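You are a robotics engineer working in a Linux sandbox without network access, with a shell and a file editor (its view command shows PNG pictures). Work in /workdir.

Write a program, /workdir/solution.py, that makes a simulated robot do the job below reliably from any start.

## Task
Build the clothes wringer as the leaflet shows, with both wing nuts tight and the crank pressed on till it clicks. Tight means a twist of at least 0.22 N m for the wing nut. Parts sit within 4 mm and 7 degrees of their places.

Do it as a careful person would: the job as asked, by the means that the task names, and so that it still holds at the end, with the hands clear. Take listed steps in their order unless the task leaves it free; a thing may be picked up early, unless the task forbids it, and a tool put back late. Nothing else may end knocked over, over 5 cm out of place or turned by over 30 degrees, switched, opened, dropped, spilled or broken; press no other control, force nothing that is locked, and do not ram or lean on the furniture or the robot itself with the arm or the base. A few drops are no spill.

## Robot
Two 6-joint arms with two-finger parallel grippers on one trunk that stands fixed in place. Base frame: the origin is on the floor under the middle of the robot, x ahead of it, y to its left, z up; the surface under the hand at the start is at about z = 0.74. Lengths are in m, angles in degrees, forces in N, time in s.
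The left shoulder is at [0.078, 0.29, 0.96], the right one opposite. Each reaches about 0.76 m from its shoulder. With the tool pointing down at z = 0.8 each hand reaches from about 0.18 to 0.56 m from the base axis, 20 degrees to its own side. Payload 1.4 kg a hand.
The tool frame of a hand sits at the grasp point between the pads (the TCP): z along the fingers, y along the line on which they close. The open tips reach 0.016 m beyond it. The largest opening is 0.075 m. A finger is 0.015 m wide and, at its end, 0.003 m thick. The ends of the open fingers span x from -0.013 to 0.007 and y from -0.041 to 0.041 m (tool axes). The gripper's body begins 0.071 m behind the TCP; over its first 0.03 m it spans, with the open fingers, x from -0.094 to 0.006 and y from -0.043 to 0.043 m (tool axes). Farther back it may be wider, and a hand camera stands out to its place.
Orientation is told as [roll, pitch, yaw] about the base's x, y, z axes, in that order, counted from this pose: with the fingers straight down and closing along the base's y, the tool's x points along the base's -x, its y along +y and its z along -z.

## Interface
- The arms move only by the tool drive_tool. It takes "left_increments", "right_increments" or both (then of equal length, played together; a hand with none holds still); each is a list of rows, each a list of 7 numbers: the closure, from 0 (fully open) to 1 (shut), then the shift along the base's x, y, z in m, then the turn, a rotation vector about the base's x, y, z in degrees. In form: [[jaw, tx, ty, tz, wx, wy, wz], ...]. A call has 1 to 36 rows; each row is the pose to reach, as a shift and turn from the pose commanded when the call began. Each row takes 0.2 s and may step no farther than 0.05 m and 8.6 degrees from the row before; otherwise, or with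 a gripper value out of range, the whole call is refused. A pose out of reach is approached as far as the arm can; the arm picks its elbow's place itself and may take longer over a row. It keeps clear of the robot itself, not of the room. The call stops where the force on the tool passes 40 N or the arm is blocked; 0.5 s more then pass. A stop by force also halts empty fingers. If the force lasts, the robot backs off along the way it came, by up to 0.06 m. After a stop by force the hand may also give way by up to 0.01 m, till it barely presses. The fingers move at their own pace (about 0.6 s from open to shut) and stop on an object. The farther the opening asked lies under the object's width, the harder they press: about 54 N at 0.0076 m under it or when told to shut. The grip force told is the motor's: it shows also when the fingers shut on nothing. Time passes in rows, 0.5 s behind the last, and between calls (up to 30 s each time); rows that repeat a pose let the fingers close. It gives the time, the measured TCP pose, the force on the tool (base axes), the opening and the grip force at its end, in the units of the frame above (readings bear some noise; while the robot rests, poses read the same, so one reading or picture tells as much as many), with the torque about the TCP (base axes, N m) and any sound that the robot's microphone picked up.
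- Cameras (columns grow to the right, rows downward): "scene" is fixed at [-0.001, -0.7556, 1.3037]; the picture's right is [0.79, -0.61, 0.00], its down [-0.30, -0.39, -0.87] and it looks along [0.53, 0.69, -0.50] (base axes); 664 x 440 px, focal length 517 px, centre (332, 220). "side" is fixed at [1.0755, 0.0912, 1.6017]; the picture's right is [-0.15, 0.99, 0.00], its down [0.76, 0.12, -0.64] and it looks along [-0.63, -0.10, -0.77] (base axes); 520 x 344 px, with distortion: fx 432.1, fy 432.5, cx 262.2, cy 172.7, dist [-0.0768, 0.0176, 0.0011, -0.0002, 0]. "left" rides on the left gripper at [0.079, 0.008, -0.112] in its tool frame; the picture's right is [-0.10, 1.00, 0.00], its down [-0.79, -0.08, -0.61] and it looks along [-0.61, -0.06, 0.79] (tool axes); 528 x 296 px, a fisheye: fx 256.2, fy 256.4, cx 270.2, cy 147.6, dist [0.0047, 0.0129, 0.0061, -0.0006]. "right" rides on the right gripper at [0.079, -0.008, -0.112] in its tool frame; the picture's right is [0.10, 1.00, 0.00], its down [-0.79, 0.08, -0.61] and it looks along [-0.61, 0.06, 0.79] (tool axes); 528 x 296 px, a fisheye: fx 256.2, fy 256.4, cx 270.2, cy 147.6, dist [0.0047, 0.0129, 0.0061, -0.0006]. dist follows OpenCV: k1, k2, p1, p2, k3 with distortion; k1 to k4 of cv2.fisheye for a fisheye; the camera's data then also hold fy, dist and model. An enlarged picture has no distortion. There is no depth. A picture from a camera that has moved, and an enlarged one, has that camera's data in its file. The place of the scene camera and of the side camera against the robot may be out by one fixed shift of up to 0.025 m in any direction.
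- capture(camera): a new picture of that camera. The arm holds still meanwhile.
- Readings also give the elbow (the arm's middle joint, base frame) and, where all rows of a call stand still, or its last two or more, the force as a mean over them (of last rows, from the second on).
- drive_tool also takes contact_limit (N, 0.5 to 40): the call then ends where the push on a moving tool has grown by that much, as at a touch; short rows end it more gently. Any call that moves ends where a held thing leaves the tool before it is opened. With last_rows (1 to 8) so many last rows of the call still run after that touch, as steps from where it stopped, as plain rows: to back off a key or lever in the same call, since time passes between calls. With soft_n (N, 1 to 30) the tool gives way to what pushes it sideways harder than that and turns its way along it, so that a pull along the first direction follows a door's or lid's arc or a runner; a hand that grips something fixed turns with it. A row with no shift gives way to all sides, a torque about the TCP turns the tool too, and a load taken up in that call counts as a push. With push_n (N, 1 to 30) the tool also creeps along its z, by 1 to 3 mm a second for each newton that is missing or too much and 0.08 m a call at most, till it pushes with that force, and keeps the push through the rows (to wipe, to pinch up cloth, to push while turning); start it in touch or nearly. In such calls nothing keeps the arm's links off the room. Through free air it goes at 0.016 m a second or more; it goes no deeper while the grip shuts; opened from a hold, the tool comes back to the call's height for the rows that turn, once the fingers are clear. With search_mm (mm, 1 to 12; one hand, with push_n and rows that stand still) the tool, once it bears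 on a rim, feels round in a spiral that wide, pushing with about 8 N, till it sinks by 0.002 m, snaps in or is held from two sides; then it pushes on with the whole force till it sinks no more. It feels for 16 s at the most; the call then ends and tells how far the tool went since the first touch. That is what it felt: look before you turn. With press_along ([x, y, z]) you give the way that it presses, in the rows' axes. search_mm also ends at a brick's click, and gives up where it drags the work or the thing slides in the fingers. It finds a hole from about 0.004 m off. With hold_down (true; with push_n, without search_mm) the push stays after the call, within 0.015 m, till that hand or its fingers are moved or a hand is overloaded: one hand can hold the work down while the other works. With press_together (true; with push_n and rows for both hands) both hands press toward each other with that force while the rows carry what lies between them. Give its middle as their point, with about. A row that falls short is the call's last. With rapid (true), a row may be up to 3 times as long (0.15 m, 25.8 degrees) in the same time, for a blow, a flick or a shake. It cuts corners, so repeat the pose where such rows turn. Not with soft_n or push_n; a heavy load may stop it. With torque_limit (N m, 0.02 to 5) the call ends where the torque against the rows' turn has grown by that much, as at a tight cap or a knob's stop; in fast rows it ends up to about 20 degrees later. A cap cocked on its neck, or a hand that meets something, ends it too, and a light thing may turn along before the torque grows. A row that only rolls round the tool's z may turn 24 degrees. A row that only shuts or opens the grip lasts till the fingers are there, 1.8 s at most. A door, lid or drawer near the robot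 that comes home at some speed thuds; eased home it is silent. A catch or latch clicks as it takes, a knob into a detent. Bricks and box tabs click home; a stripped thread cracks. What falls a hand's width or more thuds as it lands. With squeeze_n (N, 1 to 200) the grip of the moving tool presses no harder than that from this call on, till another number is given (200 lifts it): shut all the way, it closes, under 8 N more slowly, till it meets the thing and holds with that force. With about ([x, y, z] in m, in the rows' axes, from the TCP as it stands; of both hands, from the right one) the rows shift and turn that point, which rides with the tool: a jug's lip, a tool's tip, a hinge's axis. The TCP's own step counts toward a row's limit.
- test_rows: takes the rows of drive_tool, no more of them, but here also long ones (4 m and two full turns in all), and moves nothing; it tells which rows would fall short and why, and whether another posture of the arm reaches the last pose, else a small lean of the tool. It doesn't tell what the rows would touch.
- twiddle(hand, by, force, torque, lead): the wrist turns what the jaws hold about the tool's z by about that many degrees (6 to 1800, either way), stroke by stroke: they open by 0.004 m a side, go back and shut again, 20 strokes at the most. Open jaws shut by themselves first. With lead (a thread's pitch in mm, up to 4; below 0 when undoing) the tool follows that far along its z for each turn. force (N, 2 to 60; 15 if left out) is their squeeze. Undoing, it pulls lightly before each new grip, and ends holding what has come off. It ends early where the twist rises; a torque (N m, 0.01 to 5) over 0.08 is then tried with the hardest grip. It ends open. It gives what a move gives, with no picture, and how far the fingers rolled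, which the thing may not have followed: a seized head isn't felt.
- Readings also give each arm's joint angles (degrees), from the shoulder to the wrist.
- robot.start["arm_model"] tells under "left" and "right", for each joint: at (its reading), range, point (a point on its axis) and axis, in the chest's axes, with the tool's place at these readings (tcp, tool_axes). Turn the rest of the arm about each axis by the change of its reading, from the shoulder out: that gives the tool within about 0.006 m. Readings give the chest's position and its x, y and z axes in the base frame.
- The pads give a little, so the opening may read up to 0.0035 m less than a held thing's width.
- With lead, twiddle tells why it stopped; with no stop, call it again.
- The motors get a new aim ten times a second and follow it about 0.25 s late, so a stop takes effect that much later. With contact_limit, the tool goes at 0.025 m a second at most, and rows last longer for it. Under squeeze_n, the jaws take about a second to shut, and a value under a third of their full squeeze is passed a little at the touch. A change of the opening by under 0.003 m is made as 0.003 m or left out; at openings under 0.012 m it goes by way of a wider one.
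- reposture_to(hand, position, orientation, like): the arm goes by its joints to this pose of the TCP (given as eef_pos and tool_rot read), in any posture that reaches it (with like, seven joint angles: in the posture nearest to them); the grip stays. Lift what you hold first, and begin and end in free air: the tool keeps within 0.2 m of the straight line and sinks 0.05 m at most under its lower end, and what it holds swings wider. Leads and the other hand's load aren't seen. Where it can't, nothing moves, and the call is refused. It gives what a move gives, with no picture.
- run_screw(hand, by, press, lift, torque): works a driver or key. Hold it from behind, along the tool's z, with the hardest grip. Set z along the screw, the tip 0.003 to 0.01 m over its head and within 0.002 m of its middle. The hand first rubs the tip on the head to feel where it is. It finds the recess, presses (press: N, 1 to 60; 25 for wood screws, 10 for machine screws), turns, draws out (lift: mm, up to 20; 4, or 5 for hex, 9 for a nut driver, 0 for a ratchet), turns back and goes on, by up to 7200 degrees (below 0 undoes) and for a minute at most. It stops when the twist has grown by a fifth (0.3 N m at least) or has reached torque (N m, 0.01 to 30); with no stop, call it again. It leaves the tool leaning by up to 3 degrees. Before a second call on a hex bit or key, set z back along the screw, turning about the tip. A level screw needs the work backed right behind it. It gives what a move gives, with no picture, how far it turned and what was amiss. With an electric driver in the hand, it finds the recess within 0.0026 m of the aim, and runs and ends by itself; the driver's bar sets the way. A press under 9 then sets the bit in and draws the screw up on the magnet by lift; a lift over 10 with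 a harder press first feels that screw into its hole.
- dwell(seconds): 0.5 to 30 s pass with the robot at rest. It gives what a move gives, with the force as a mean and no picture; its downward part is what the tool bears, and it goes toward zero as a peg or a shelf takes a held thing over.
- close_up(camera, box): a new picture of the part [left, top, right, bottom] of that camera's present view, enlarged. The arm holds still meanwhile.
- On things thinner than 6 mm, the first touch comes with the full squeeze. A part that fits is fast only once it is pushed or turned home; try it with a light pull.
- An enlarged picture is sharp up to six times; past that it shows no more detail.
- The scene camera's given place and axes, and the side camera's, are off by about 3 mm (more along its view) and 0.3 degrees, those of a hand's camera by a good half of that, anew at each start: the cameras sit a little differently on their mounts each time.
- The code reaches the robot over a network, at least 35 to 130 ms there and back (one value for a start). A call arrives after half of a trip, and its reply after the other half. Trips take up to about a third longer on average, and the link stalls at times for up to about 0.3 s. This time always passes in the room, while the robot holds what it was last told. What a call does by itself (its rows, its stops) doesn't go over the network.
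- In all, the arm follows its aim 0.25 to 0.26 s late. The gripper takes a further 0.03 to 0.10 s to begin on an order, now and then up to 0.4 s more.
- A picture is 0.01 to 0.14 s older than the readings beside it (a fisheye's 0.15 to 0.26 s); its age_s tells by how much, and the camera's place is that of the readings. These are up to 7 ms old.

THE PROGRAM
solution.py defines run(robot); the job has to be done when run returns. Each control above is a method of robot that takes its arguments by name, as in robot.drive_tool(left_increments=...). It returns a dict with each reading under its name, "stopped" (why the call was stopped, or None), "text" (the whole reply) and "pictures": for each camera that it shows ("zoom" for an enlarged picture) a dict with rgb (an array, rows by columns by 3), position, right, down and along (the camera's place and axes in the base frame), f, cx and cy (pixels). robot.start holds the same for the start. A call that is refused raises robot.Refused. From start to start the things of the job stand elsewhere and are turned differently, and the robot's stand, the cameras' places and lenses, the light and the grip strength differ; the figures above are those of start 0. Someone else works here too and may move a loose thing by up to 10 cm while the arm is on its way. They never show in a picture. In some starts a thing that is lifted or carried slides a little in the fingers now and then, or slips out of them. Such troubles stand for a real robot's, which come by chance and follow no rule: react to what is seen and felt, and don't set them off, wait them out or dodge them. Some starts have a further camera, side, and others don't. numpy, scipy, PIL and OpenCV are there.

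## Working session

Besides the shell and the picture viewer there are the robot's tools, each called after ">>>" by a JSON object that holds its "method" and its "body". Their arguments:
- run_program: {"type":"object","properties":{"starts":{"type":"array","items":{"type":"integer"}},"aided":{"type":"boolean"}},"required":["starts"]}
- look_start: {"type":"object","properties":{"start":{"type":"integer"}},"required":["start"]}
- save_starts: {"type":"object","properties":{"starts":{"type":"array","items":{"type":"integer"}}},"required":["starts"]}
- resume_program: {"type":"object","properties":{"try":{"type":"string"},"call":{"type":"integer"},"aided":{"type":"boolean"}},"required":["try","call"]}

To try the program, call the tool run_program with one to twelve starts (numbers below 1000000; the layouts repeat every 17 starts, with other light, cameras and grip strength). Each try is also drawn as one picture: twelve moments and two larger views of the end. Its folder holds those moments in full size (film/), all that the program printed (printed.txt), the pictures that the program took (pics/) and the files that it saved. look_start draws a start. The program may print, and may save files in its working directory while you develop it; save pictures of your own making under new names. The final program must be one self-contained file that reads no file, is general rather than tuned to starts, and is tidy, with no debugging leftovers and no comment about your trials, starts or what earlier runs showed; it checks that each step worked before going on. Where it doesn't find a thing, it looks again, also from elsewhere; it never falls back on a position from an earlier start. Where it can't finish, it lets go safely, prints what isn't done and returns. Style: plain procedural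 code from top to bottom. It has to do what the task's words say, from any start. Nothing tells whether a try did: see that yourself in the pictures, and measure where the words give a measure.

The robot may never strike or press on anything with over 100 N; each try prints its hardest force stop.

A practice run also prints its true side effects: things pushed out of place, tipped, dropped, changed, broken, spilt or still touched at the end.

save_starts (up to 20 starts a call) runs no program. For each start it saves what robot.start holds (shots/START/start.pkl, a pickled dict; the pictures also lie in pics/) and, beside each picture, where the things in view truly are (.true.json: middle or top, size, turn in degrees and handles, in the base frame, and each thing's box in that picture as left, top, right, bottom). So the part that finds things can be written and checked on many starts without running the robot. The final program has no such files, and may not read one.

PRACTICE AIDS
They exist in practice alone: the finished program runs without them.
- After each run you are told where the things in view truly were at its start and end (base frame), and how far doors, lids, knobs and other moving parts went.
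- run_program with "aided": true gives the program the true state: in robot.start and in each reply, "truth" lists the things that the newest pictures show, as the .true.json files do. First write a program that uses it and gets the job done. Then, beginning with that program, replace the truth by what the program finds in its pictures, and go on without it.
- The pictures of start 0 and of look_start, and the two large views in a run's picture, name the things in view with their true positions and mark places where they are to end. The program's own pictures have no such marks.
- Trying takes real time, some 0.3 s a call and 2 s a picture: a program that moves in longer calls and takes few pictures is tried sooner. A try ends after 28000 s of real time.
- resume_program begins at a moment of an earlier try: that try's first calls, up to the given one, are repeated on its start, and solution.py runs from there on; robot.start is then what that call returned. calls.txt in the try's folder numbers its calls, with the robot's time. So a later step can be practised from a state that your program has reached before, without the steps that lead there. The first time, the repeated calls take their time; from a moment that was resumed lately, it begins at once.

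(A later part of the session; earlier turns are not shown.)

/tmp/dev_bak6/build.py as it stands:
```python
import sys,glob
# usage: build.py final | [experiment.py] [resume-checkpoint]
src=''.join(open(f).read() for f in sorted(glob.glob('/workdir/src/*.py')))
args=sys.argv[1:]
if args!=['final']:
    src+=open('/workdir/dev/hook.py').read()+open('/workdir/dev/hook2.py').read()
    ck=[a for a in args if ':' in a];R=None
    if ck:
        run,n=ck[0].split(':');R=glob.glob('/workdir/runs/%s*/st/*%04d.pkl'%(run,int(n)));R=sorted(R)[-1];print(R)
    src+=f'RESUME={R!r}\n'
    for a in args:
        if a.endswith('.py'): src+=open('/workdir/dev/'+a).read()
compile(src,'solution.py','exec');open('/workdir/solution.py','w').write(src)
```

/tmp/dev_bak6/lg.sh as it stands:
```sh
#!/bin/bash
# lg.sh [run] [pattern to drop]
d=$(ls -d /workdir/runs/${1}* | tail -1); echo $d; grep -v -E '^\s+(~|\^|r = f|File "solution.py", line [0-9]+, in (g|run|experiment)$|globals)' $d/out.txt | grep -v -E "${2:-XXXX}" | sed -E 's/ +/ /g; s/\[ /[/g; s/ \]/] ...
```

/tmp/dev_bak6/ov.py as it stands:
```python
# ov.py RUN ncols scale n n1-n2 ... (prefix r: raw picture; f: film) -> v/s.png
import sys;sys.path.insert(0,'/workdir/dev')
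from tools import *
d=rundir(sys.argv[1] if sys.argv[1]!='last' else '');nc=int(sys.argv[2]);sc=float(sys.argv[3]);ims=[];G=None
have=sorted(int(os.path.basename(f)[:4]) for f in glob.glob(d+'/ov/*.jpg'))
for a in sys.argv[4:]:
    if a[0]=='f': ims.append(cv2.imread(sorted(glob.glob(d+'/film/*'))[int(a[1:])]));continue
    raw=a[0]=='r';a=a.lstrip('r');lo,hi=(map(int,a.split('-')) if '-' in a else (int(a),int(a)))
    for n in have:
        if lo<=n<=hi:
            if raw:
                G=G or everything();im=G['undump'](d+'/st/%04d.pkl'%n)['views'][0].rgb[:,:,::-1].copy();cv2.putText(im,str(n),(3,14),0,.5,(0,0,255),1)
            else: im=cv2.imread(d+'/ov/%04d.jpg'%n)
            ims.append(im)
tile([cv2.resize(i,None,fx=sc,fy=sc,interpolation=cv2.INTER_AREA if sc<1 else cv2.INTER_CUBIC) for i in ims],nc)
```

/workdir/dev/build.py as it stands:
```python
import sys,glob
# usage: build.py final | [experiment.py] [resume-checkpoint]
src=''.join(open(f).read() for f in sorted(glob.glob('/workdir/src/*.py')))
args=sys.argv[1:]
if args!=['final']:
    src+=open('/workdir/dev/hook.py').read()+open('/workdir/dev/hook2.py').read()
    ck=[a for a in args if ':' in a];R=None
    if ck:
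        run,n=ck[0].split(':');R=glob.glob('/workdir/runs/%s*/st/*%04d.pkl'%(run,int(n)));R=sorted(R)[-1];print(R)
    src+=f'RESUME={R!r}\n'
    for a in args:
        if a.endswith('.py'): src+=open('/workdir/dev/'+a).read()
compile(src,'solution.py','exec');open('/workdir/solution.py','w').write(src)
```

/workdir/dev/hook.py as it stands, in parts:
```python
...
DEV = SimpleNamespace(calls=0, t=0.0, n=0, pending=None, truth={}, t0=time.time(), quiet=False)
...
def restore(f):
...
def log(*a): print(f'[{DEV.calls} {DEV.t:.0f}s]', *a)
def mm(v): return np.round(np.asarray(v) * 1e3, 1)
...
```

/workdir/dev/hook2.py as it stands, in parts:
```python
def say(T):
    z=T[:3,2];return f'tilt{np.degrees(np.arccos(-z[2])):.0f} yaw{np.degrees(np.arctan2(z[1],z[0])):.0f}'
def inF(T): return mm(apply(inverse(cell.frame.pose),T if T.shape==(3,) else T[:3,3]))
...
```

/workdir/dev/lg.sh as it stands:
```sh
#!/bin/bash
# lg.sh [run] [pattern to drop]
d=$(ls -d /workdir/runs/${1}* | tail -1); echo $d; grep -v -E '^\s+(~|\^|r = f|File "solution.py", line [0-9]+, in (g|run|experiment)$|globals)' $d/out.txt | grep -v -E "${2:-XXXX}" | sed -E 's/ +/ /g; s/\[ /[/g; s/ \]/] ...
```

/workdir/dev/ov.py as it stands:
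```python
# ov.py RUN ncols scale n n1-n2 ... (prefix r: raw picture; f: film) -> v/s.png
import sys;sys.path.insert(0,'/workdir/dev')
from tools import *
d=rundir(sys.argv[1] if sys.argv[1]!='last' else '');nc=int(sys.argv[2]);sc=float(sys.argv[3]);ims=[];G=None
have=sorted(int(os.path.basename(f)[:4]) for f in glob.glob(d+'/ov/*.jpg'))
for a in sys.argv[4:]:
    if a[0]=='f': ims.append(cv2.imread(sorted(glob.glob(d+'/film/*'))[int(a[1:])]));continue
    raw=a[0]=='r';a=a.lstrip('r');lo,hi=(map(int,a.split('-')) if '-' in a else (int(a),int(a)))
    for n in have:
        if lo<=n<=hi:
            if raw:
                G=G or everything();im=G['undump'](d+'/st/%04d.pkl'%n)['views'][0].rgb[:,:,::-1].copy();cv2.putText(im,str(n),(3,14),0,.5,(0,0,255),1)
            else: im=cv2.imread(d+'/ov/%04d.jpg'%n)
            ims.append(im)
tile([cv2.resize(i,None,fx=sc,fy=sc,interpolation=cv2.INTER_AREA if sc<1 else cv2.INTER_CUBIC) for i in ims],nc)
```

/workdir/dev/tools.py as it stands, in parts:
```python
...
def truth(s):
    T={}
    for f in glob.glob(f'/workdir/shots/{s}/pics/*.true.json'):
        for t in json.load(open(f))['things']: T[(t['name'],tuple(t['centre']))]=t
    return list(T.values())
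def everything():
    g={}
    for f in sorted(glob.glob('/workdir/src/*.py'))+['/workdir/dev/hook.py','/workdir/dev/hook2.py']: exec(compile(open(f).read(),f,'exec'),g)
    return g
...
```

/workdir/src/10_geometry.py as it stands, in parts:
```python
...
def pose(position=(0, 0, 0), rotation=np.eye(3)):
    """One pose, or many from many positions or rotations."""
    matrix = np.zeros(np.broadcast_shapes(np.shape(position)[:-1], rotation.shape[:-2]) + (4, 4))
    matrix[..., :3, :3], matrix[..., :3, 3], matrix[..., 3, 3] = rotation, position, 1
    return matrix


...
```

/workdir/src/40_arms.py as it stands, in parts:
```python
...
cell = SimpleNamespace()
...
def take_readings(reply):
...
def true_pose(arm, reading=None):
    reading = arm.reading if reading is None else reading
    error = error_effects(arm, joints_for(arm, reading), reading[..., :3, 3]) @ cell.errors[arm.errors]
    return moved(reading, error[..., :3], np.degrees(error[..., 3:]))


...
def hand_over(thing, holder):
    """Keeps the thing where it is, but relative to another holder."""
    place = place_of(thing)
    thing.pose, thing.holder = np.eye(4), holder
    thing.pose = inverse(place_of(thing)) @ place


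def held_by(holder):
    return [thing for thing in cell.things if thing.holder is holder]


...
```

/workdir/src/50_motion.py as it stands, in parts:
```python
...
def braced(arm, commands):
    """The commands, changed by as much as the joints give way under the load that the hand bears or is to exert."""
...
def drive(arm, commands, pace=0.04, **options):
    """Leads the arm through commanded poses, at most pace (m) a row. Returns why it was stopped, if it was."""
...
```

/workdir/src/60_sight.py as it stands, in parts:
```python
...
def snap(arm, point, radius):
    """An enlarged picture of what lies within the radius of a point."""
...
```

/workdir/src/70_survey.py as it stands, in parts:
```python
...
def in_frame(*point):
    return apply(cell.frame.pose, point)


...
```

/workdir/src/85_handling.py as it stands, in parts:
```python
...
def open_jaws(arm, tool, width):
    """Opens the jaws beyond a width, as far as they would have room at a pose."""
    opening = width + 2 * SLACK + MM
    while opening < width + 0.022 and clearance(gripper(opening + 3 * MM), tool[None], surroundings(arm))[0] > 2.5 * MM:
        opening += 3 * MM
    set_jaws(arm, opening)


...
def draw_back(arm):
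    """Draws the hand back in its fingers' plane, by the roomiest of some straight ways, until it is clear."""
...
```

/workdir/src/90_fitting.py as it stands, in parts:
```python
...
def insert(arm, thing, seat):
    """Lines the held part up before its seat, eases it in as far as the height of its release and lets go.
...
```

View /workdir/v/s.png

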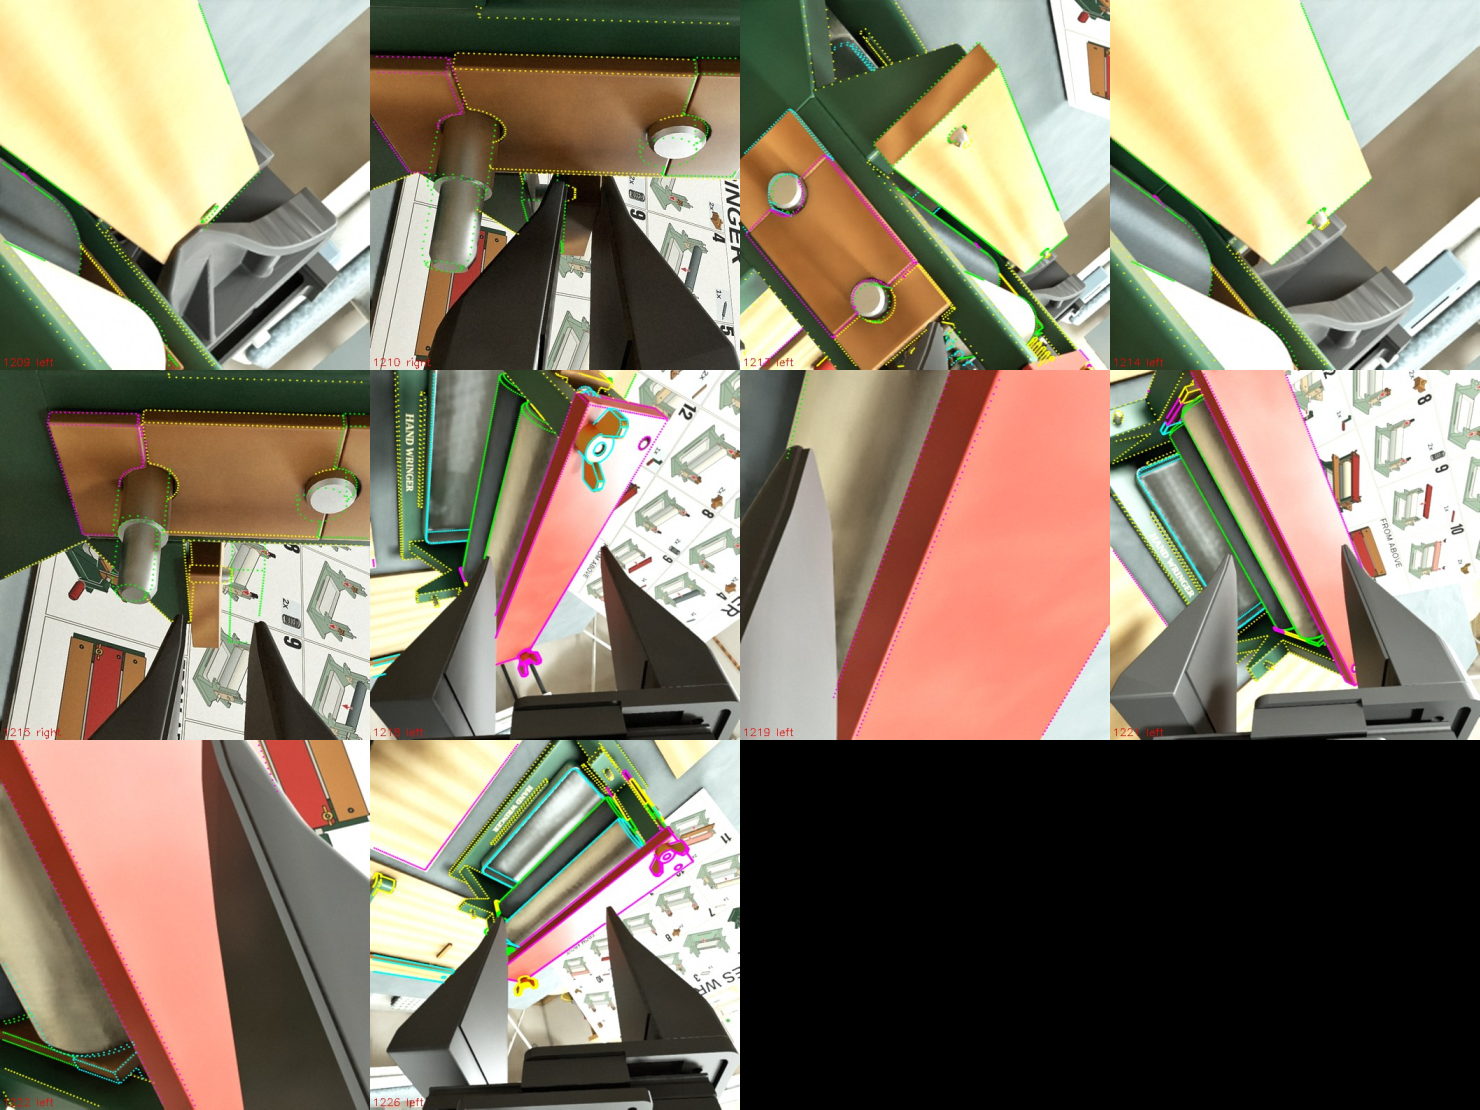

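```bash
cd /workdir; dev/lg.sh 042_start34 " settle " | awk -F'[][ ]' '$2>=60 && $2<=190' | grep -v "fit . frame" | cut -c1-150 | head -120
```

```text
[60 124s] fit l drip pan 0.78 n199 x1 e72 [-0.5 -0. 0.5] [0.1 -0. -0.]
[61 124s] fit r drip pan 0.72 n246 x1 e73 [0.1 0.4 -0.1] [0.1 0.1 0.1]
[61 124s] M lr L1 [-3.4 1.4 32.7] [0.3 -20.1 -0.] v [0.3 0.3] F [2. 1. -1.]
[63 126s] fit l drip pan 0.78 n199 x1 e71 [-0.6 0.2 0.7] [0. 0.1 -0.1]
[64 126s] fit r drip pan 0.72 n246 x6 e71 [-0. 0.3 0.4] [0.1 0.2 0.2]
[64 126s] M lr L1 [-3.2 1.3 32.1] [0.3 -20. 0.1] v [0.3 0.3] F [1. 0. 0.]
[67 130s] fit l drip pan 0.82 n199 x1 e80 [-0.9 0.7 0.9] [-1. -0.2 -0.9]
[68 130s] fit r drip pan 0.73 n258 x6 e77 [-1.9 0.5 -0.2] [0. 0.4 1.2]
[68 130s] M lr L0 [-1.1 0.5 13.1] [-0.7 0. 0.] v [0.3 0.3] F 
[68 130s] sits True [[-1.2, 0.5, -0.6], [-1.1, 0.5, 1.8]]
[68 130s] ended at [-1.1 0.5 13.1] [-0.01 -1.15 -179.98]
[68 130s] == CK drip pan wall 478 cpu 89
[70 141s] TAKE l bottom bearing [-130.2 -8.4 15.7] w27 tilt30 yaw-86 [11. 0. 18.]
[73 146s] fit l bottom bearing 0.68 n241 x4 e60 [5.2 10.9 -0.] [-1.1 0.7 1.7]
[75 148s] fit l bottom bearing 0.67 n259 x3 e63 [-0.5 0.6 1.4] [0.7 0. -0.1]
[77 150s] fit l bottom bearing 0.71 n232 x1 e66 [-0.1 0.1 0.3] [0.5 -0.3 0.2]
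[78 152s] took 26.3 [0.8 -0. -0.7] [0. 0.3 0.]
[80 154s] fit l bottom bearing 0.69 n247 x2 e66 [-0.2 1.3 0.7] [1.1 -0.3 0.7]
[80 154s] INSERT l bottom bearing [0. 126. 70.] h57 tilt31 yaw-0
[82 160s] fit l bottom bearing 0.68 n240 x0 e61 [0.4 -0.2 -0.1] [0.2 -0.1 -0.5]
[83 160s] fit l bottom bearing 0.68 n203 x0 e52 [0.1 -0. 0.] [-0. -0.1 -0.1]
[83 160s] M l L133 [-2.7 125.4 202.2] [0. 1.1 -0.5] v [0.7] F [-2. -1. -1.]
[85 167s] fit r bottom bearing 0.64 n49 x1 e10 [1.9 1.3 -0.1] [0. 0. -0.1]
[85 167s] M r L133 [-2.7 125.7 202.1] [-0. 1. -0.5] v [0.7] F [-1. 1. 0.]
[86 167s] fit r bottom bearing 0.69 n156 x2 e42 [1.6 0.6 -0.] [-0.6 -0.3 -0.3]
[86 167s] M r L133 [-2.7 125.8 202.3] [-0.2 1. -0.6] v [0.6] F [-1. 1. 0.]
[88 170s] fit r bottom bearing 0.69 n174 x1 e47 [0.2 0. -1.5] [-0.3 -0.3 -0.2]
[89 170s] fit l bottom bearing 0.67 n198 x0 e49 [0.2 -0.1 -0.1] [-0.1 -0. 0.]
[89 170s] M rl L119 [1.5 124.5 188.1] [-0.2 -0.4 0.1] v [0.5] F [3. -2. 1.]
[91 174s] fit r bottom bearing 0.72 n164 x0 e49 [-0. 0.2 0.1] [-0.2 -0.1 -0.2]
[92 174s] fit l bottom bearing 0.68 n199 x0 e51 [0.1 -0. -0.1] [0. -0. 0.]
[92 174s] M rl L119 [0.5 125.6 190.] [-0.1 -0.4 0.2] v [0.5] F [3. -0. 1.]
[94 177s] fit r bottom bearing 0.68 n131 x1 e34 [0.2 0.5 -0.] [-0.2 -0. -0.2]
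[95 177s] fit l bottom bearing 0.65 n171 x1 e38 [0. 0.1 -0.] [0.2 -0.1 0.3]
[95 177s] M rl L105 [0.5 126.4 175.9] [-0.2 -0.4 0.3] v [0.4] F [2. -1. 0.]
[101 185s] fit r bottom bearing 0.70 n103 x0 e29 [0.6 0.2 -0.8] [-0.4 -0.4 -0.6]
[102 185s] fit l bottom bearing 0.71 n116 x1 e34 [0.5 0.4 0.2] [-0. -0.1 0.6]
[102 185s] M rl L0 [0.5 126.2 69.6] [-0.3 -0.2 -0.2] v [0.6] F 
[102 185s] sits True [[0.5, 0.2, -0.4]]
[102 185s] ended at [0.5 126.2 69.6] [-0.38 0.44 179.76]
[102 185s] == CK bottom bearing wall 561 cpu 101
[103 192s] TAKE r bottom bearing [-226. 23.3 18.5] w27 tilt39 yaw13 [11. 0. 18.]
[106 197s] fit r bottom bearing 0.66 n193 x3 e45 [2.7 8. -1.7] [0.1 -1.2 0.5]
[108 199s] fit r bottom bearing 0.71 n255 x1 e74 [0.5 0.9 -0.3] [0.1 -0. 0.4]
[110 202s] fit r bottom bearing 0.72 n246 x1 e72 [0.5 -0.4 -0.4] [0.1 -0. 0.]
[111 203s] took 26.1 [-0.4 0. 0.6] [0. 0.1 0.]
[113 205s] fit r bottom bearing 0.72 n231 x1 e69 [-0.1 -0. 1.] [0.7 0. -0.5]
[113 205s] INSERT r bottom bearing [0. -126. 70.] h57 tilt40 yaw1
[115 210s] fit r bottom bearing 0.67 n228 x0 e57 [-0.4 0. 0.3] [0. 0.3 0.5]
[116 210s] fit r bottom bearing 0.66 n195 x0 e46 [0.1 0. -0.] [0.1 -0. 0.]
[116 210s] M r L133 [-3.5 -126.2 201.6] [-0.2 0.9 0.6] v [0.7] F [-3. -1. -0.]
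[118 216s] fit l bottom bearing 0.59 n57 x2 e9 [1.2 -0.3 0.7] [-0.1 -0.1 -0.2]
[118 216s] fit l bottom bearing 0.60 n57 x0 e10 BOLD [2.1 -0.8 0.3] [-0. -2.6 -0.1]
[118 216s] M l L133 [-2.9 -126.3 202.1] [-0.2 0.8 0.5] v [0.7] F [-3. -1. -1.]
[119 216s] fit l bottom bearing 0.72 n191 x1 e57 [0.4 -0.4 -0.3] [0.1 0.3 -0.5]
[119 216s] M l L133 [-2.9 -126.4 202.1] [-0.2 0.9 0.4] v [0.7] F [-3. -1. -1.]
[121 220s] fit l bottom bearing 0.70 n188 x0 e53 [0.1 -0.1 -0.1] [0.1 0.2 0.2]
[122 220s] fit r bottom bearing 0.67 n187 x0 e46 [0.2 0. -0.1] [0.1 -0. 0.]
[122 220s] M lr L119 [0.7 -125.5 189.9] [0.2 0. 0.1] v [0.4] F [1. 0. 1.]
[124 223s] fit l bottom bearing 0.69 n184 x0 e50 [0. 0. 0.] [0.1 0.2 0.2]
[125 223s] fit r bottom bearing 0.69 n186 x0 e50 [-0. -0. 0.] [0.1 0. 0.1]
[125 223s] M lr L119 [-0.2 -126. 188.3] [-0.1 -0.1 -0.] v [0.4] F [0. 1. 1.]
[127 226s] fit l bottom bearing 0.69 n160 x0 e43 [-0.4 0.1 -0.] [0.1 0. 0.2]
[128 226s] fit r bottom bearing 0.70 n177 x0 e51 [0. -0. 0.] [-0. -0.1 -0.]
[128 226s] M lr L105 [0.3 -125.4 176.2] [-0.1 -0.3 0.1] v [0.4] F [1. 1. 0.]
[134 234s] fit l bottom bearing 0.71 n113 x1 e32 [-0.7 0.9 -0.2] [0.2 -0.4 0.5]
[135 234s] fit r bottom bearing 0.75 n92 x2 e29 [0. -0.3 0.7] [-0.4 0.7 -0.3]
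[135 234s] M lr L0 [-0.1 -125.5 70.] [-0. 0. 0.3] v [0.6] F 
[135 234s] sits True [[-0.1, 0.5, 0.0]]
[135 234s] ended at [-0.1 -125.5 70.] [-0.03 0. 0.28]
[135 234s] == CK bottom bearing wall 640 cpu 111
[136 242s] TAKE l grey roller [-61.4 211.8 30.2] w44 tilt15 yaw-90 [1. -20. -3.9]
[139 247s] fit l grey roller 0.72 n106 x1 e31 [-2. 4.9 -0.1] [0. -0.5 0.3]
[141 249s] fit l grey roller 0.70 n109 x1 e31 [-2.7 0.5 0.4] [-0. -0.7 0.3]
[143 251s] fit l grey roller 0.71 n110 x1 e32 [-0.2 0.1 0.6] [-0. 0.1 0.1]
[145 254s] took 43.0 [0.4 0.4 -1.6] [0. 0. 0.]
[147 256s] fit l grey roller 0.66 n106 x0 e25 [0.7 0.2 0.9] [-0. 0.7 -0.4]
[147 256s] INSERT l grey roller [0. 0. 89.2] h1 tilt75 yaw2
[150 265s] fit l grey roller 0.62 n112 x2 e22 [0.7 -2.8 -0.1] [-1.8 -0.1 -3.8]
[151 265s] fit l grey roller 0.62 n108 x1 e21 [0.5 -1.4 -0.2] [-0.2 -0.3 -0.4]
[151 265s] fit l grey roller 0.62 n114 x0 e23 BOLD [0.5 -1.7 0.] [-0.1 -0. -0.7]
[151 265s] M l L126 [-0.6 -2.5 219.1] [-1.3 1.2 -4.7] v [1.4 1.4] F [-2. 1. -4.]
[153 271s] fit r grey roller 0.50 n115 x5 e7 [2.2 0. 0.2] [-0.4 -0.1 1.2]
[153 271s] fit r grey roller 0.55 n111 x2 e14 BOLD [4.8 2.7 -1.8] [2.6 0.3 5.1]
[153 271s] M r L126 [0.3 -2.6 220.] [-1.5 1. -4.1] v [0.6 0.6] F [-3. 1. -4.]
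[154 271s] fit r grey roller 0.45 n222 x4 e5 [2. 0.7 -1.4] [0. 0. 0.8]
[154 271s] fit r grey roller 0.49 n205 x9 e12 BOLD [10.2 3.2 -8.2] [5.2 1.3 8.1]
[154 271s] M r L126 [0.9 -2. 219.3] [-1.4 1. -3.6] v [0.4 0.4] F [-3. 1. -4.]
[156 274s] fit r grey roller 0.54 n213 x5 e24 [-0.6 0.5 0.4] [-0.4 0.1 0.4]
[156 274s] fit r grey roller 0.56 n208 x8 e27 BOLD [-2.4 0.5 1.7] [2.1 1.1 4.2]
[157 274s] fit l grey roller 0.59 n106 x18 e12 [2.3 -2.4 -0.7] [0.5 0.3 0.3]
[157 274s] fit l grey roller 0.61 n103 x0 e20 BOLD [2.1 -3. -0.7] [0.7 0. 1.1]
[157 274s] M rl L112 [0.9 0.1 206.9] [-0.1 -0.2 0.3] v [0.4 0.4] F [-1. -0. -4.]
[159 279s] fit r grey roller 0.82 n42 x10 e14 [-2.7 3.5 0.2] [-0.2 -0. 0.1]
[160 279s] fit r grey roller 0.57 n207 x4 e30 [0.8 -0.3 -0.] [-0.1 0.3 0.5]
[160 279s] fit r grey roller 0.61 n186 x16 e29 BOLD [4.7 0.3 -3.8] [4.8 0.6 6.]
[161 279s] fit l grey roller 0.56 n107 x20 e8 [2.3 -2.5 -0.3] [0.7 0.3 0.1]
[161 279s] fit l grey roller 0.60 n108 x1 e19 BOLD [-1.2 -3.2 0.6] [1.7 0. 3.8]
[161 279s] M rl L98 [1.5 0.3 185.3] [0.2 -0. 0.9] v [0.4 0.4] F [-0. -1. -3.]
[170 296s] fit r grey roller 0.82 n117 x3 e45 [-0.6 -2.7 -2.5] [-0.3 -0.1 0.2]
[171 296s] fit r grey roller 0.60 n134 x42 e10 [0. 1.6 -9.7] [1.4 -1.2 -0.1]
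[171 296s] fit r grey roller 0.70 n110 x8 e28 BOLD [4.4 2.2 -16.1] [5.2 0.4 2.4]
[172 296s] fit l grey roller 0.83 n98 x43 e26 [6. -4.4 -11.2] [-3.5 1.3 -0.8]
[172 296s] fit l grey roller 0.83 n98 x5 e38 BOLD [5.8 -4.9 -11.3] [-3.5 0.6 -0.2]
[172 296s] M rl L0 [5.1 -5.1 75.2] [0.4 0.4 1.6] v [0.8 1.3] F 
[172 296s] sits False [[1.6, -5.2, -13.2], [8.6, -5.1, -14.9]]
[177 309s] fit l grey roller 0.80 n56 x28 e12 [5.8 3.5 -13.8] [-2.4 -0.4 -2.1]
[177 309s] fit l grey roller 0.79 n64 x4 e22 BOLD [5.7 2.1 -13.7] [-1.6 -0.3 -1.5]
[178 309s] fit l grey roller 0.79 n89 x13 e29 [2.2 3.5 -4.] [0.8 0.2 0.1]
[178 309s] M l L0 [4.7 2.5 75.9] [-0.3 1.5 -0.6] v [0.4 0.4] F 
[178 309s] sits False [[5.9, 2.5, -13.9], [3.5, 2.5, -12.7]]
[181 314s] fit l grey roller 0.71 n106 x26 e22 [3.6 2.5 -13.2] [6.3 0.4 3.]
[181 314s] fit l grey roller 0.73 n106 x10 e30 BOLD [3.8 2.4 -13.6] [7.5 0.4 3.6]
[181 314s] M l L0 [-0.9 3.1 87.] [5. -0.2 2.] v [0.7 0.4] F 
[181 314s] sits False [[-5.2, 2.6, 8.7], [3.4, 3.7, -13.0]]
[181 314s] fit l grey roller 0.81 n72 x8 e26 [4.8 4.2 -12.1] [-0.6 -0.1 -0.9]
[181 314s] fit l grey roller 0.78 n90 x8 e30 [4. 1.7 -11.2] [0.5 0. -0.1]
[181 314s] fit l grey roller 0.81 n72 x19 e21 [4.4 4.5 -19.6] [-0.4 -0.2 -0.8]
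[181 314s] fit l grey roller 0.78 n89 x18 e26 [3.3 1.8 -18.1] [1. 0.1 0.3]
[181 314s] fit l grey roller 0.79 n73 x36 e15 [3.9 4.7 -27.] [-0.2 -0.3 -0.6]
```

```bash
cd /workdir; python3 dev/ov.py 042_start34 4 0.7 101 102 134 135 160 161 170 171 172 176 177 178; ls runs/042_start34/ | head; ls runs/042_start34/film | head -20
```

```text
calls.txt
film
film.png
out.txt
ov
pics
printed.txt
sag.txt
solution.py
st
00_0s.png
01_29s.png
02_84s.png
03_114s.png
04_148s.png
05_192s.png
06_256s.png
07_322s.png
08_401s.png
09_495s.png
10_652s.png
11_777s.png
```

View /workdir/v/s.png

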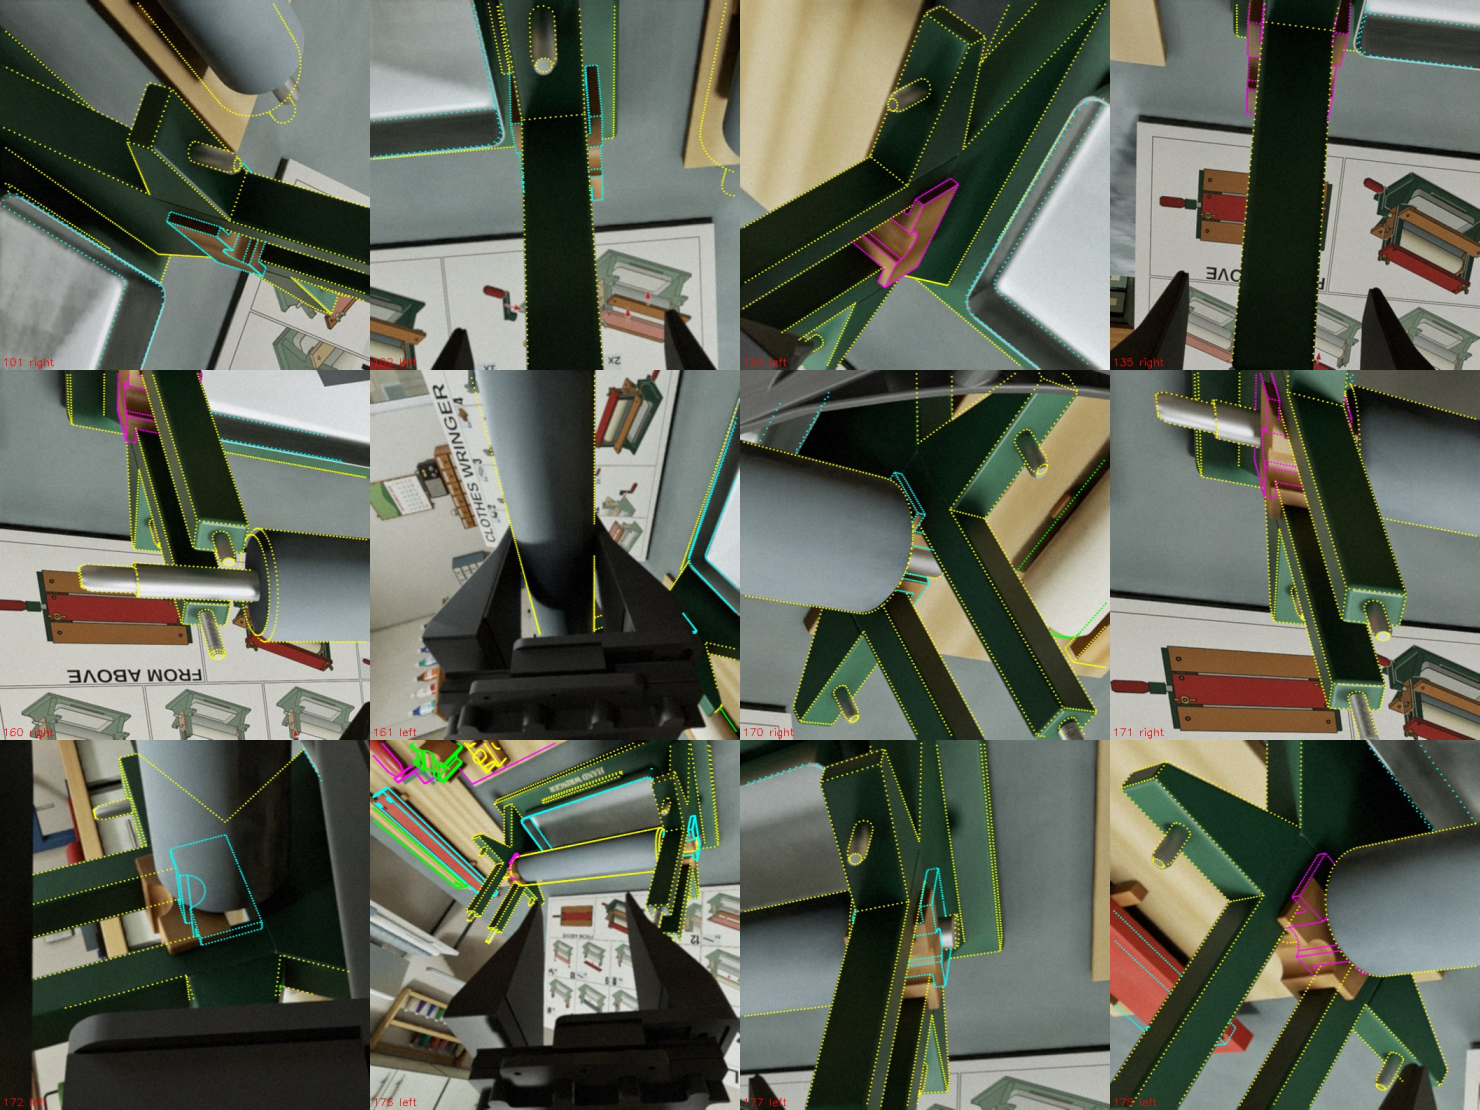

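```bash
cd /workdir; sed -n 158,172p runs/042_start34/calls.txt | cut -c1-220; python3 - <<'E'
import sys;sys.path.insert(0,'dev')
from tools import *
g=everything();globals().update(g)
for n in (161,170):
    restore(f'runs/042_start34/st/{n:04d}.pkl')
    a=cell.arms[0];print(n,inF(true_pose(a)),say(true_pose(a)),mm(a.width),a.sag,a.force,a.joints)
E
grep -n "" runs/042_start34/out.txt | sed -n '/^[0-9]*:\[161 /,/^[0-9]*:\[170 /p' | cut -c1-200; tail -n +1 runs/042_start34/sag.txt | awk '$3>5' | cut -c1-200 | head
```

```text
158 279.1 s drive_tool
159 279.3 s close_up
160 279.7 s close_up
161 280.4 s close_up
162 282.4 s drive_tool
163 283.8 s drive_tool
164 285.2 s drive_tool
165 286.6 s drive_tool
166 288.1 s drive_tool
167 291.9 s drive_tool
168 293.8 s drive_tool
169 296.4 s drive_tool
170 296.5 s close_up
171 297.0 s close_up
172 297.7 s close_up
161 [  0.3 -21.1 185.1] tilt75 yaw6 43.0 [-0.05  0.91  1.34 -2.62  0.05 -0.02] [-0.3 -1.2 -2.7] [ -39.28   36.32   97.33  -23.94   39.9  -104.39]
170 [-58.4 -20.8  97.2] tilt76 yaw5 50.9 [-0.06  0.4   0.58 -1.38  0.17 -0.28] [ 1.6 -1.  -1.4] [ -45.07   47.29  109.25  -46.71   44.57 -106.48]
181:[161 279s]  fit l frame 0.76 n34 x5 e10 [-0.6  1.8 -1.9] [ 0.1  0.1 -0.3]
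182:[161 279s]  fit l grey roller 0.56 n107 x20 e8 [ 2.3 -2.5 -0.3] [0.7 0.3 0.1]
183:[161 279s]  fit l grey roller 0.60 n108 x1 e19 BOLD [-1.2 -3.2  0.6] [1.7 0.  3.8]
184:[161 279s]  M rl   L98 [  1.5   0.3 185.3] [ 0.2 -0.   0.9] v [0.4 0.4]  F [-0. -1. -3.]
185:[170 296s]  fit r frame 0.67 n246 x10 e59 [ 1.6 -1.1  1.3] [0.2 0.2 0. ]
follow 1 5.4 -2.842 51.722 55.619 70.717 -17.506 -4.448 -3.033 50.681 55.992 70.94 -17.292 -4.647 -1.0 -1.0 -1.0 1.0 1.0 -1.0 -0.017 0.041 0.043 -0.116 -0.142 -0.199
follow 1 5.4 -38.069 29.867 97.387 -17.62 34.472 -104.226 -37.854 31.643 98.053 -21.062 34.338 -103.687 1.0 1.0 -1.0 -1.0 -1.0 1.0 -0.017 -0.191 0.589 -0.054 -0.142 -0.199
settle 1 5.4 -39.291 32.969 96.854 -20.274 39.811 -104.361 -39.057 34.737 98.811 -23.3 39.316 -104.788 1.0 1.0 1.0 -1.0 -1.0 -1.0 -0.051 0.661 0.958 -2.25 0.2 0.051
follow -1 5.4 43.391 54.2 83.048 -24.752 -40.557 -74.303 43.185 53.103 84.808 -27.009 -40.239 -73.999 -1.0 -1.0 1.0 1.0 1.0 -1.0 -0.123 -0.011 -0.138 -0.003 -0.007 -0.005
follow -1 5.4 40.151 42.51 49.569 49.919 -25.292 -57.48 39.804 44.366 49.562 48.917 -24.393 -56.763 -1.0 1.0 -1.0 1.0 1.0 1.0 -0.07 -0.14 0.499 -1.0 -0.004 -0.003
settle -1 5.4 40.18 42.655 53.799 45.95 -24.507 -57.79 40.324 44.369 54.805 43.915 -24.651 -57.809 1.0 1.0 1.0 -1.0 -1.0 -1.0 -0.068 0.448 0.473 -1.119 0.196 0.158
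follow 1 5.4 -42.01 40.678 87.643 -6.967 22.555 63.361 -41.916 40.334 88.169 -8.477 22.501 63.713 1.0 -1.0 -1.0 1.0 -1.0 1.0 -0.024 -0.035 0.055 -0.037 0.202 -0.002
follow 1 5.4 -44.891 43.421 94.684 -48.342 32.296 88.626 -44.599 45.265 95.101 -51.496 31.834 88.969 1.0 1.0 -1.0 -1.0 -1.0 1.0 -0.019 0.22 0.563 -1.0 0.163 -0.001
settle 1 5.4 -44.447 45.532 95.995 -52.346 31.375 87.926 -44.176 47.07 97.663 -54.946 30.924 87.692 1.0 1.0 1.0 -1.0 -1.0 -1.0 0.002 0.831 0.775 -2.333 0.061 -0.026
follow -1 5.4 40.465 46.084 95.485 -27.336 -47.631 104.128 40.594 45.895 97.139 -30.029 -47.702 104.162 -0.058 -1.0 1.0 1.0 -1.0 0.644 -0.021 0.173 -0.127 0.137 -0.082 -0.078
```

```bash
cd /workdir; cat runs/042_start34/printed.txt | head -20; cat > dev/x8.py <<'E'
def experiment(robot):
    take_readings(robot.start); DEV.calls = 166
    l, r = cell.arms
    print(robot.start['text'][:900])
    roller = held_by(l)[0]
    def look():
        log('tool', inF(true_pose(l)), mm(l.width), l.force)
        for y in (0.126, -0.126): snap(r, in_frame(0, y, 0.09), 0.06)
    look()
    l.command = l.reading
    now = braced(l, [l.reading])[0]
    l.sent = now
    for w in (4, 2.7, 1.3, 0):
        roller.borne = w
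        drive(l, [l.command] * 2, 0.004)
        look()
E
python3 dev/build.py x8.py 042_start34:161
```

```text
/workdir/runs/042_start34/st/0161.pkl
```

>>> {"method": "resume_program", "body": {"try": "042_start34", "call": 166}}

```text
start 34: the program ran to its end; ended at 296 s after 14 calls; force stops 0; side effects: wr lower is still touched; picture: runs/043_start34/film.png
truly, at the start (base frame, m): wringer frame middle [0.555, 0.01, 0.843], turned -90.0 degrees; drip pan middle [0.555, -0.227, 0.759], turned 0.0 degrees; bottom bearing middle [0.428, 0.01, 0.758], turned 2.0 degrees; tall bearing middle [0.423, 0.156, 0.77], turned -90.0 degrees; pinned bearing middle [0.423, 0.098, 0.764], turned -90.0 degrees; coil spring middle [0.357, 0.084, 0.763], turned -55.0 degrees; feed board middle [0.495, 0.385, 0.761], turned 0.0 degrees; bottom bearing middle [0.334, 0.04, 0.758], turned -77.0 degrees; tall bearing middle [0.401, -0.138, 0.77], turned -56.0 degrees; pinned bearing middle [0.423, -0.078, 0.764], turned -90.0 degrees; coil spring middle [0.321, -0.039, 0.755], turned 87.0 degrees; feed board middle [0.495, -0.418, 0.761], turned 0.0 degrees; grey roller middle [0.493, 0.226, 0.77], turned -90.0 degrees; cream roller middle [0.495, 0.306, 0.77], turned -90.0 degrees; red bridge middle [0.537, -0.35, 0.762], turned -1.0 degrees; wing nut middle [0.36, 0.151, 0.756], turned -177.0 degrees
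truly, at the end (base frame, m): wringer frame middle [0.555, 0.01, 0.843], turned -90.0 degrees; drip pan middle [0.555, 0.01, 0.764], turned 91.0 degrees; bottom bearing middle [0.555, 0.135, 0.82], turned 90.0 degrees; tall bearing middle [0.423, 0.156, 0.77], turned -90.0 degrees; pinned bearing middle [0.423, 0.098, 0.764], turned -90.0 degrees; coil spring middle [0.357, 0.084, 0.763], turned -55.0 degrees; feed board middle [0.495, 0.385, 0.761], turned 0.0 degrees; bottom bearing middle [0.556, -0.115, 0.82], turned -90.0 degrees; tall bearing middle [0.401, -0.138, 0.77], turned -55.0 degrees; pinned bearing middle [0.423, -0.078, 0.764], turned -90.0 degrees; coil spring middle [0.321, -0.039, 0.755], turned 87.0 degrees; feed board middle [0.495, -0.418, 0.761], turned 0.0 degrees; grey roller middle [0.556, -0.003, 0.836], turned 3.0 degrees; cream roller middle [0.495, 0.306, 0.77], turned -90.0 degrees; red bridge middle [0.537, -0.35, 0.762], turned -1.0 degrees; wing nut middle [0.363, 0.151, 0.755], turned -177.0 degrees
```

```bash
cd /workdir; cat runs/043_start34/out.txt | cut -c1-250; python3 dev/ov.py 043_start34 4 0.6 160-190
```

```text
time_s: 288.1
left_eef_pos: [0.5541, -0.0124, 0.8431]
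left_tool_rot: [-75.5, 2.5, 92.4]
left_wrist_force: [-2.5, 1.7, -1.9]
left_torque: [-0.16, 0.0, -0.17]
left_gripper_width: 0.043
left_finger_force: 53.8
left_joint angles: [39.5, 52.1, 0.0, 110.3, -53.4, 129.6, 105.0]
left_elbow: [0.2361, 0.1549, 1.122]
right_eef_pos: [0.4584, -0.1047, 1.0678]
right_tool_rot: [31.0, -27.2, 9.3]
right_wrist_force: [-1.4, -0.7, -0.4]
right_torque: [-0.02, 0.04, -0.01]
right_gripper_width: 0.0491
right_finger_force: 0.1
right_joint angles: [15.4, 23.0, 0.0, 63.2, 63.5, 62.0, 6.1]
right_elbow: [0.179, -0.2669, 1.203]
left joints allow a turn about the tool's z of: [220.0, -10.0]
chest position: [-0.0001, -0.0, 0.96]
chest axes: [[1.0, 0.0, 0.0], [0.0, 1.0, 0.0], [0.0, 0.0, 1.0]]
[166 0s] tool [  0.1 -23.8  95.7] 43.0 [-2.5  1.7 -1.9]
[169 290s] tool [ -0.4 -23.6  93.2] 43.0 [-2.   1.9 -1.1]
[172 292s] tool [ -0.8 -23.9  92.2] 43.0 [-1.6  1.8 -0.5]
[175 294s] tool [ -0.1 -22.9  91.1] 43.0 [-0.7  0.3  1.4]
[178 296s] tool [ -0.7 -23.6  90.6] 43.0 [-1.6  0.4  3.6]
[180 296s] END wall 247 cpu 2
```

View /workdir/v/s.png

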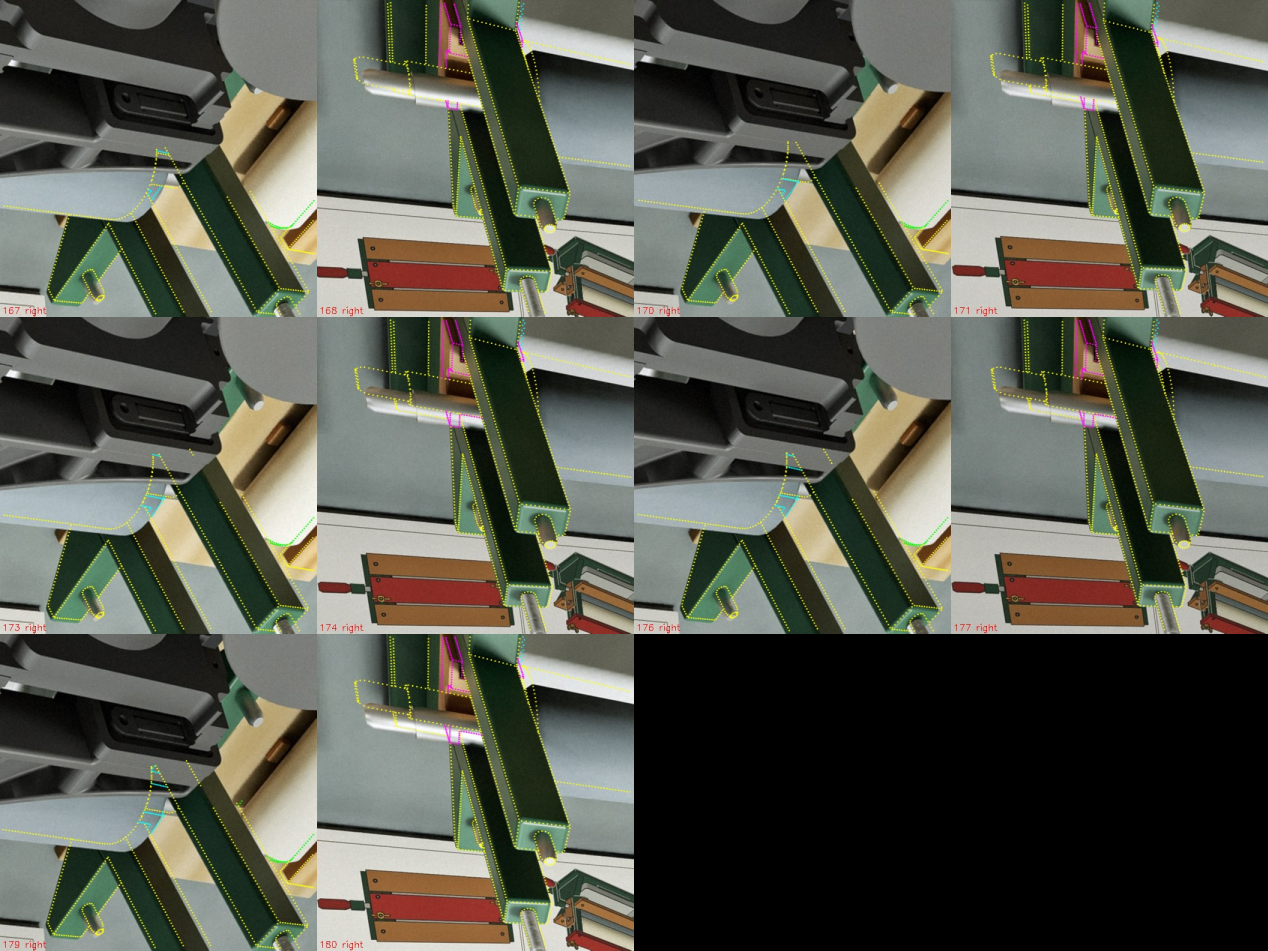

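```bash
cd /workdir; cat > dev/x8.py <<'E'
def experiment(robot):
    take_readings(robot.start); DEV.calls = 166
    l, r = cell.arms
    roller = held_by(l)[0]
    def look(tag):
        for y in (0.126, -0.126): snap(r, in_frame(0, y, 0.09), 0.06)
        robot.capture(camera='scene')
        T = DEV.truth if isinstance(DEV.truth, list) else DEV.truth.get('things', [])
        log(tag, 'tool', inF(true_pose(l)), mm(l.width), l.force, [(t['name'], mm(t['centre']).tolist()) for t in T if 'grey' in t['name'] or 'bottom' in t['name']])
    look('start')
    l.command = l.reading
    l.sent = braced(l, [l.reading])[0]
    roller.borne = 0
    drive(l, [l.command] * 2, 0.004); look('unloaded')
    hand_over(roller, cell.frame); roller.pose = pose((0, 0, 0.0892))
    open_jaws(l, true_pose(l), roller.width); look('opened')
    robot.dwell(seconds=2); look('waited')
    draw_back(l); look('back')
E
python3 dev/build.py x8.py 042_start34:161
```

```text
/workdir/runs/042_start34/st/0161.pkl
```

>>> {"method": "resume_program", "body": {"try": "042_start34", "call": 166, "aided": true}}

```text
start 34: the program ran to its end; ended at 302 s after 17 calls; force stops 0; side effects: wr pan is still touched; picture: runs/044_start34/film.png
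truly, at the start (base frame, m): wringer frame middle [0.555, 0.01, 0.843], turned -90.0 degrees; drip pan middle [0.555, -0.227, 0.759], turned 0.0 degrees; bottom bearing middle [0.428, 0.01, 0.758], turned 2.0 degrees; tall bearing middle [0.423, 0.156, 0.77], turned -90.0 degrees; pinned bearing middle [0.423, 0.098, 0.764], turned -90.0 degrees; coil spring middle [0.357, 0.084, 0.763], turned -55.0 degrees; feed board middle [0.495, 0.385, 0.761], turned 0.0 degrees; bottom bearing middle [0.334, 0.04, 0.758], turned -77.0 degrees; tall bearing middle [0.401, -0.138, 0.77], turned -56.0 degrees; pinned bearing middle [0.423, -0.078, 0.764], turned -90.0 degrees; coil spring middle [0.321, -0.039, 0.755], turned 87.0 degrees; feed board middle [0.495, -0.418, 0.761], turned 0.0 degrees; grey roller middle [0.493, 0.226, 0.77], turned -90.0 degrees; cream roller middle [0.495, 0.306, 0.77], turned -90.0 degrees; red bridge middle [0.537, -0.35, 0.762], turned -1.0 degrees; wing nut middle [0.36, 0.151, 0.756], turned -177.0 degrees
truly, at the end (base frame, m): wringer frame middle [0.555, 0.01, 0.843], turned -90.0 degrees; drip pan middle [0.555, 0.01, 0.764], turned 91.0 degrees; bottom bearing middle [0.555, 0.135, 0.82], turned 90.0 degrees; tall bearing middle [0.423, 0.156, 0.77], turned -90.0 degrees; pinned bearing middle [0.423, 0.098, 0.764], turned -90.0 degrees; coil spring middle [0.357, 0.084, 0.763], turned -55.0 degrees; feed board middle [0.495, 0.385, 0.761], turned 0.0 degrees; bottom bearing middle [0.555, -0.115, 0.82], turned -90.0 degrees; tall bearing middle [0.401, -0.138, 0.77], turned -55.0 degrees; pinned bearing middle [0.423, -0.078, 0.764], turned -90.0 degrees; coil spring middle [0.321, -0.039, 0.755], turned 87.0 degrees; feed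 board middle [0.495, -0.418, 0.761], turned 0.0 degrees; grey roller middle [0.555, -0.003, 0.83], turned 0.0 degrees; cream roller middle [0.495, 0.306, 0.77], turned -90.0 degrees; red bridge middle [0.537, -0.35, 0.762], turned -1.0 degrees; wing nut middle [0.363, 0.151, 0.755], turned -177.0 degrees
```

```bash
cd /workdir; cat runs/044_start34/out.txt | cut -c1-290; python3 dev/ov.py 044_start34 4 0.6 160-190
```

```text
[169 0s] start tool [  0.1 -23.7  95.7] 43.0 [-2.5  1.7 -1.9] [('bottom bearing', [555.0, 135.0, 820.0]), ('bottom bearing', [555.0, -115.0, 820.0]), ('grey roller', [556.0, -3.0, 837.0])]
[173 292s] unloaded tool [ -0.8 -23.4  91.3] 43.0 [ 0.1 -0.1  2.4] [('bottom bearing', [555.0, 135.0, 820.0]), ('bottom bearing', [556.0, -115.0, 820.0]), ('grey roller', [556.0, -3.0, 836.0])]
[177 295s] opened tool [ -0.7 -23.6  91.8] 66.1 [ 0.1 -0.6  0.3] [('bottom bearing', [555.0, 135.0, 820.0]), ('bottom bearing', [556.0, -115.0, 820.0]), ('grey roller', [555.0, -3.0, 836.0])]
[181 298s] waited tool [ -0.7 -23.6  91.8] 66.1 [ 0.1 -0.6  0.3] [('bottom bearing', [555.0, 135.0, 820.0]), ('bottom bearing', [555.0, -115.0, 820.0]), ('grey roller', [555.0, -3.0, 836.0])]
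Traceback (most recent call last):
  File "solution.py", line 2697, in run
    globals().get('experiment', _run)(robot)
    ~~~~~~~~~~~~~~~~~~~~~~~~~~~~~~~~~^^^^^^^
  File "solution.py", line 2754, in experiment
    draw_back(l); look('back')
    ~~~~~~~~~^^^
  File "solution.py", line 2037, in draw_back
    glide(arm, min(options, key=lambda option: option[0])[1], pace=0.008)
    ~~~~~^^^^^^^^^^^^^^^^^^^^^^^^^^^^^^^^^^^^^^^^^^^^^^^^^^^^^^^^^^^^^^^^
  File "solution.py", line 877, in glide
    follow(arm, postures, 1.5 * pace)
    ~~~~~~^^^^^^^^^^^^^^^^^^^^^^^^^^^
  File "solution.py", line 864, in follow
    raise RuntimeError(f'the {arm.name} arm fell short of its goal')
RuntimeError: the left arm fell short of its goal
[183 302s] END wall 25 cpu 2
```

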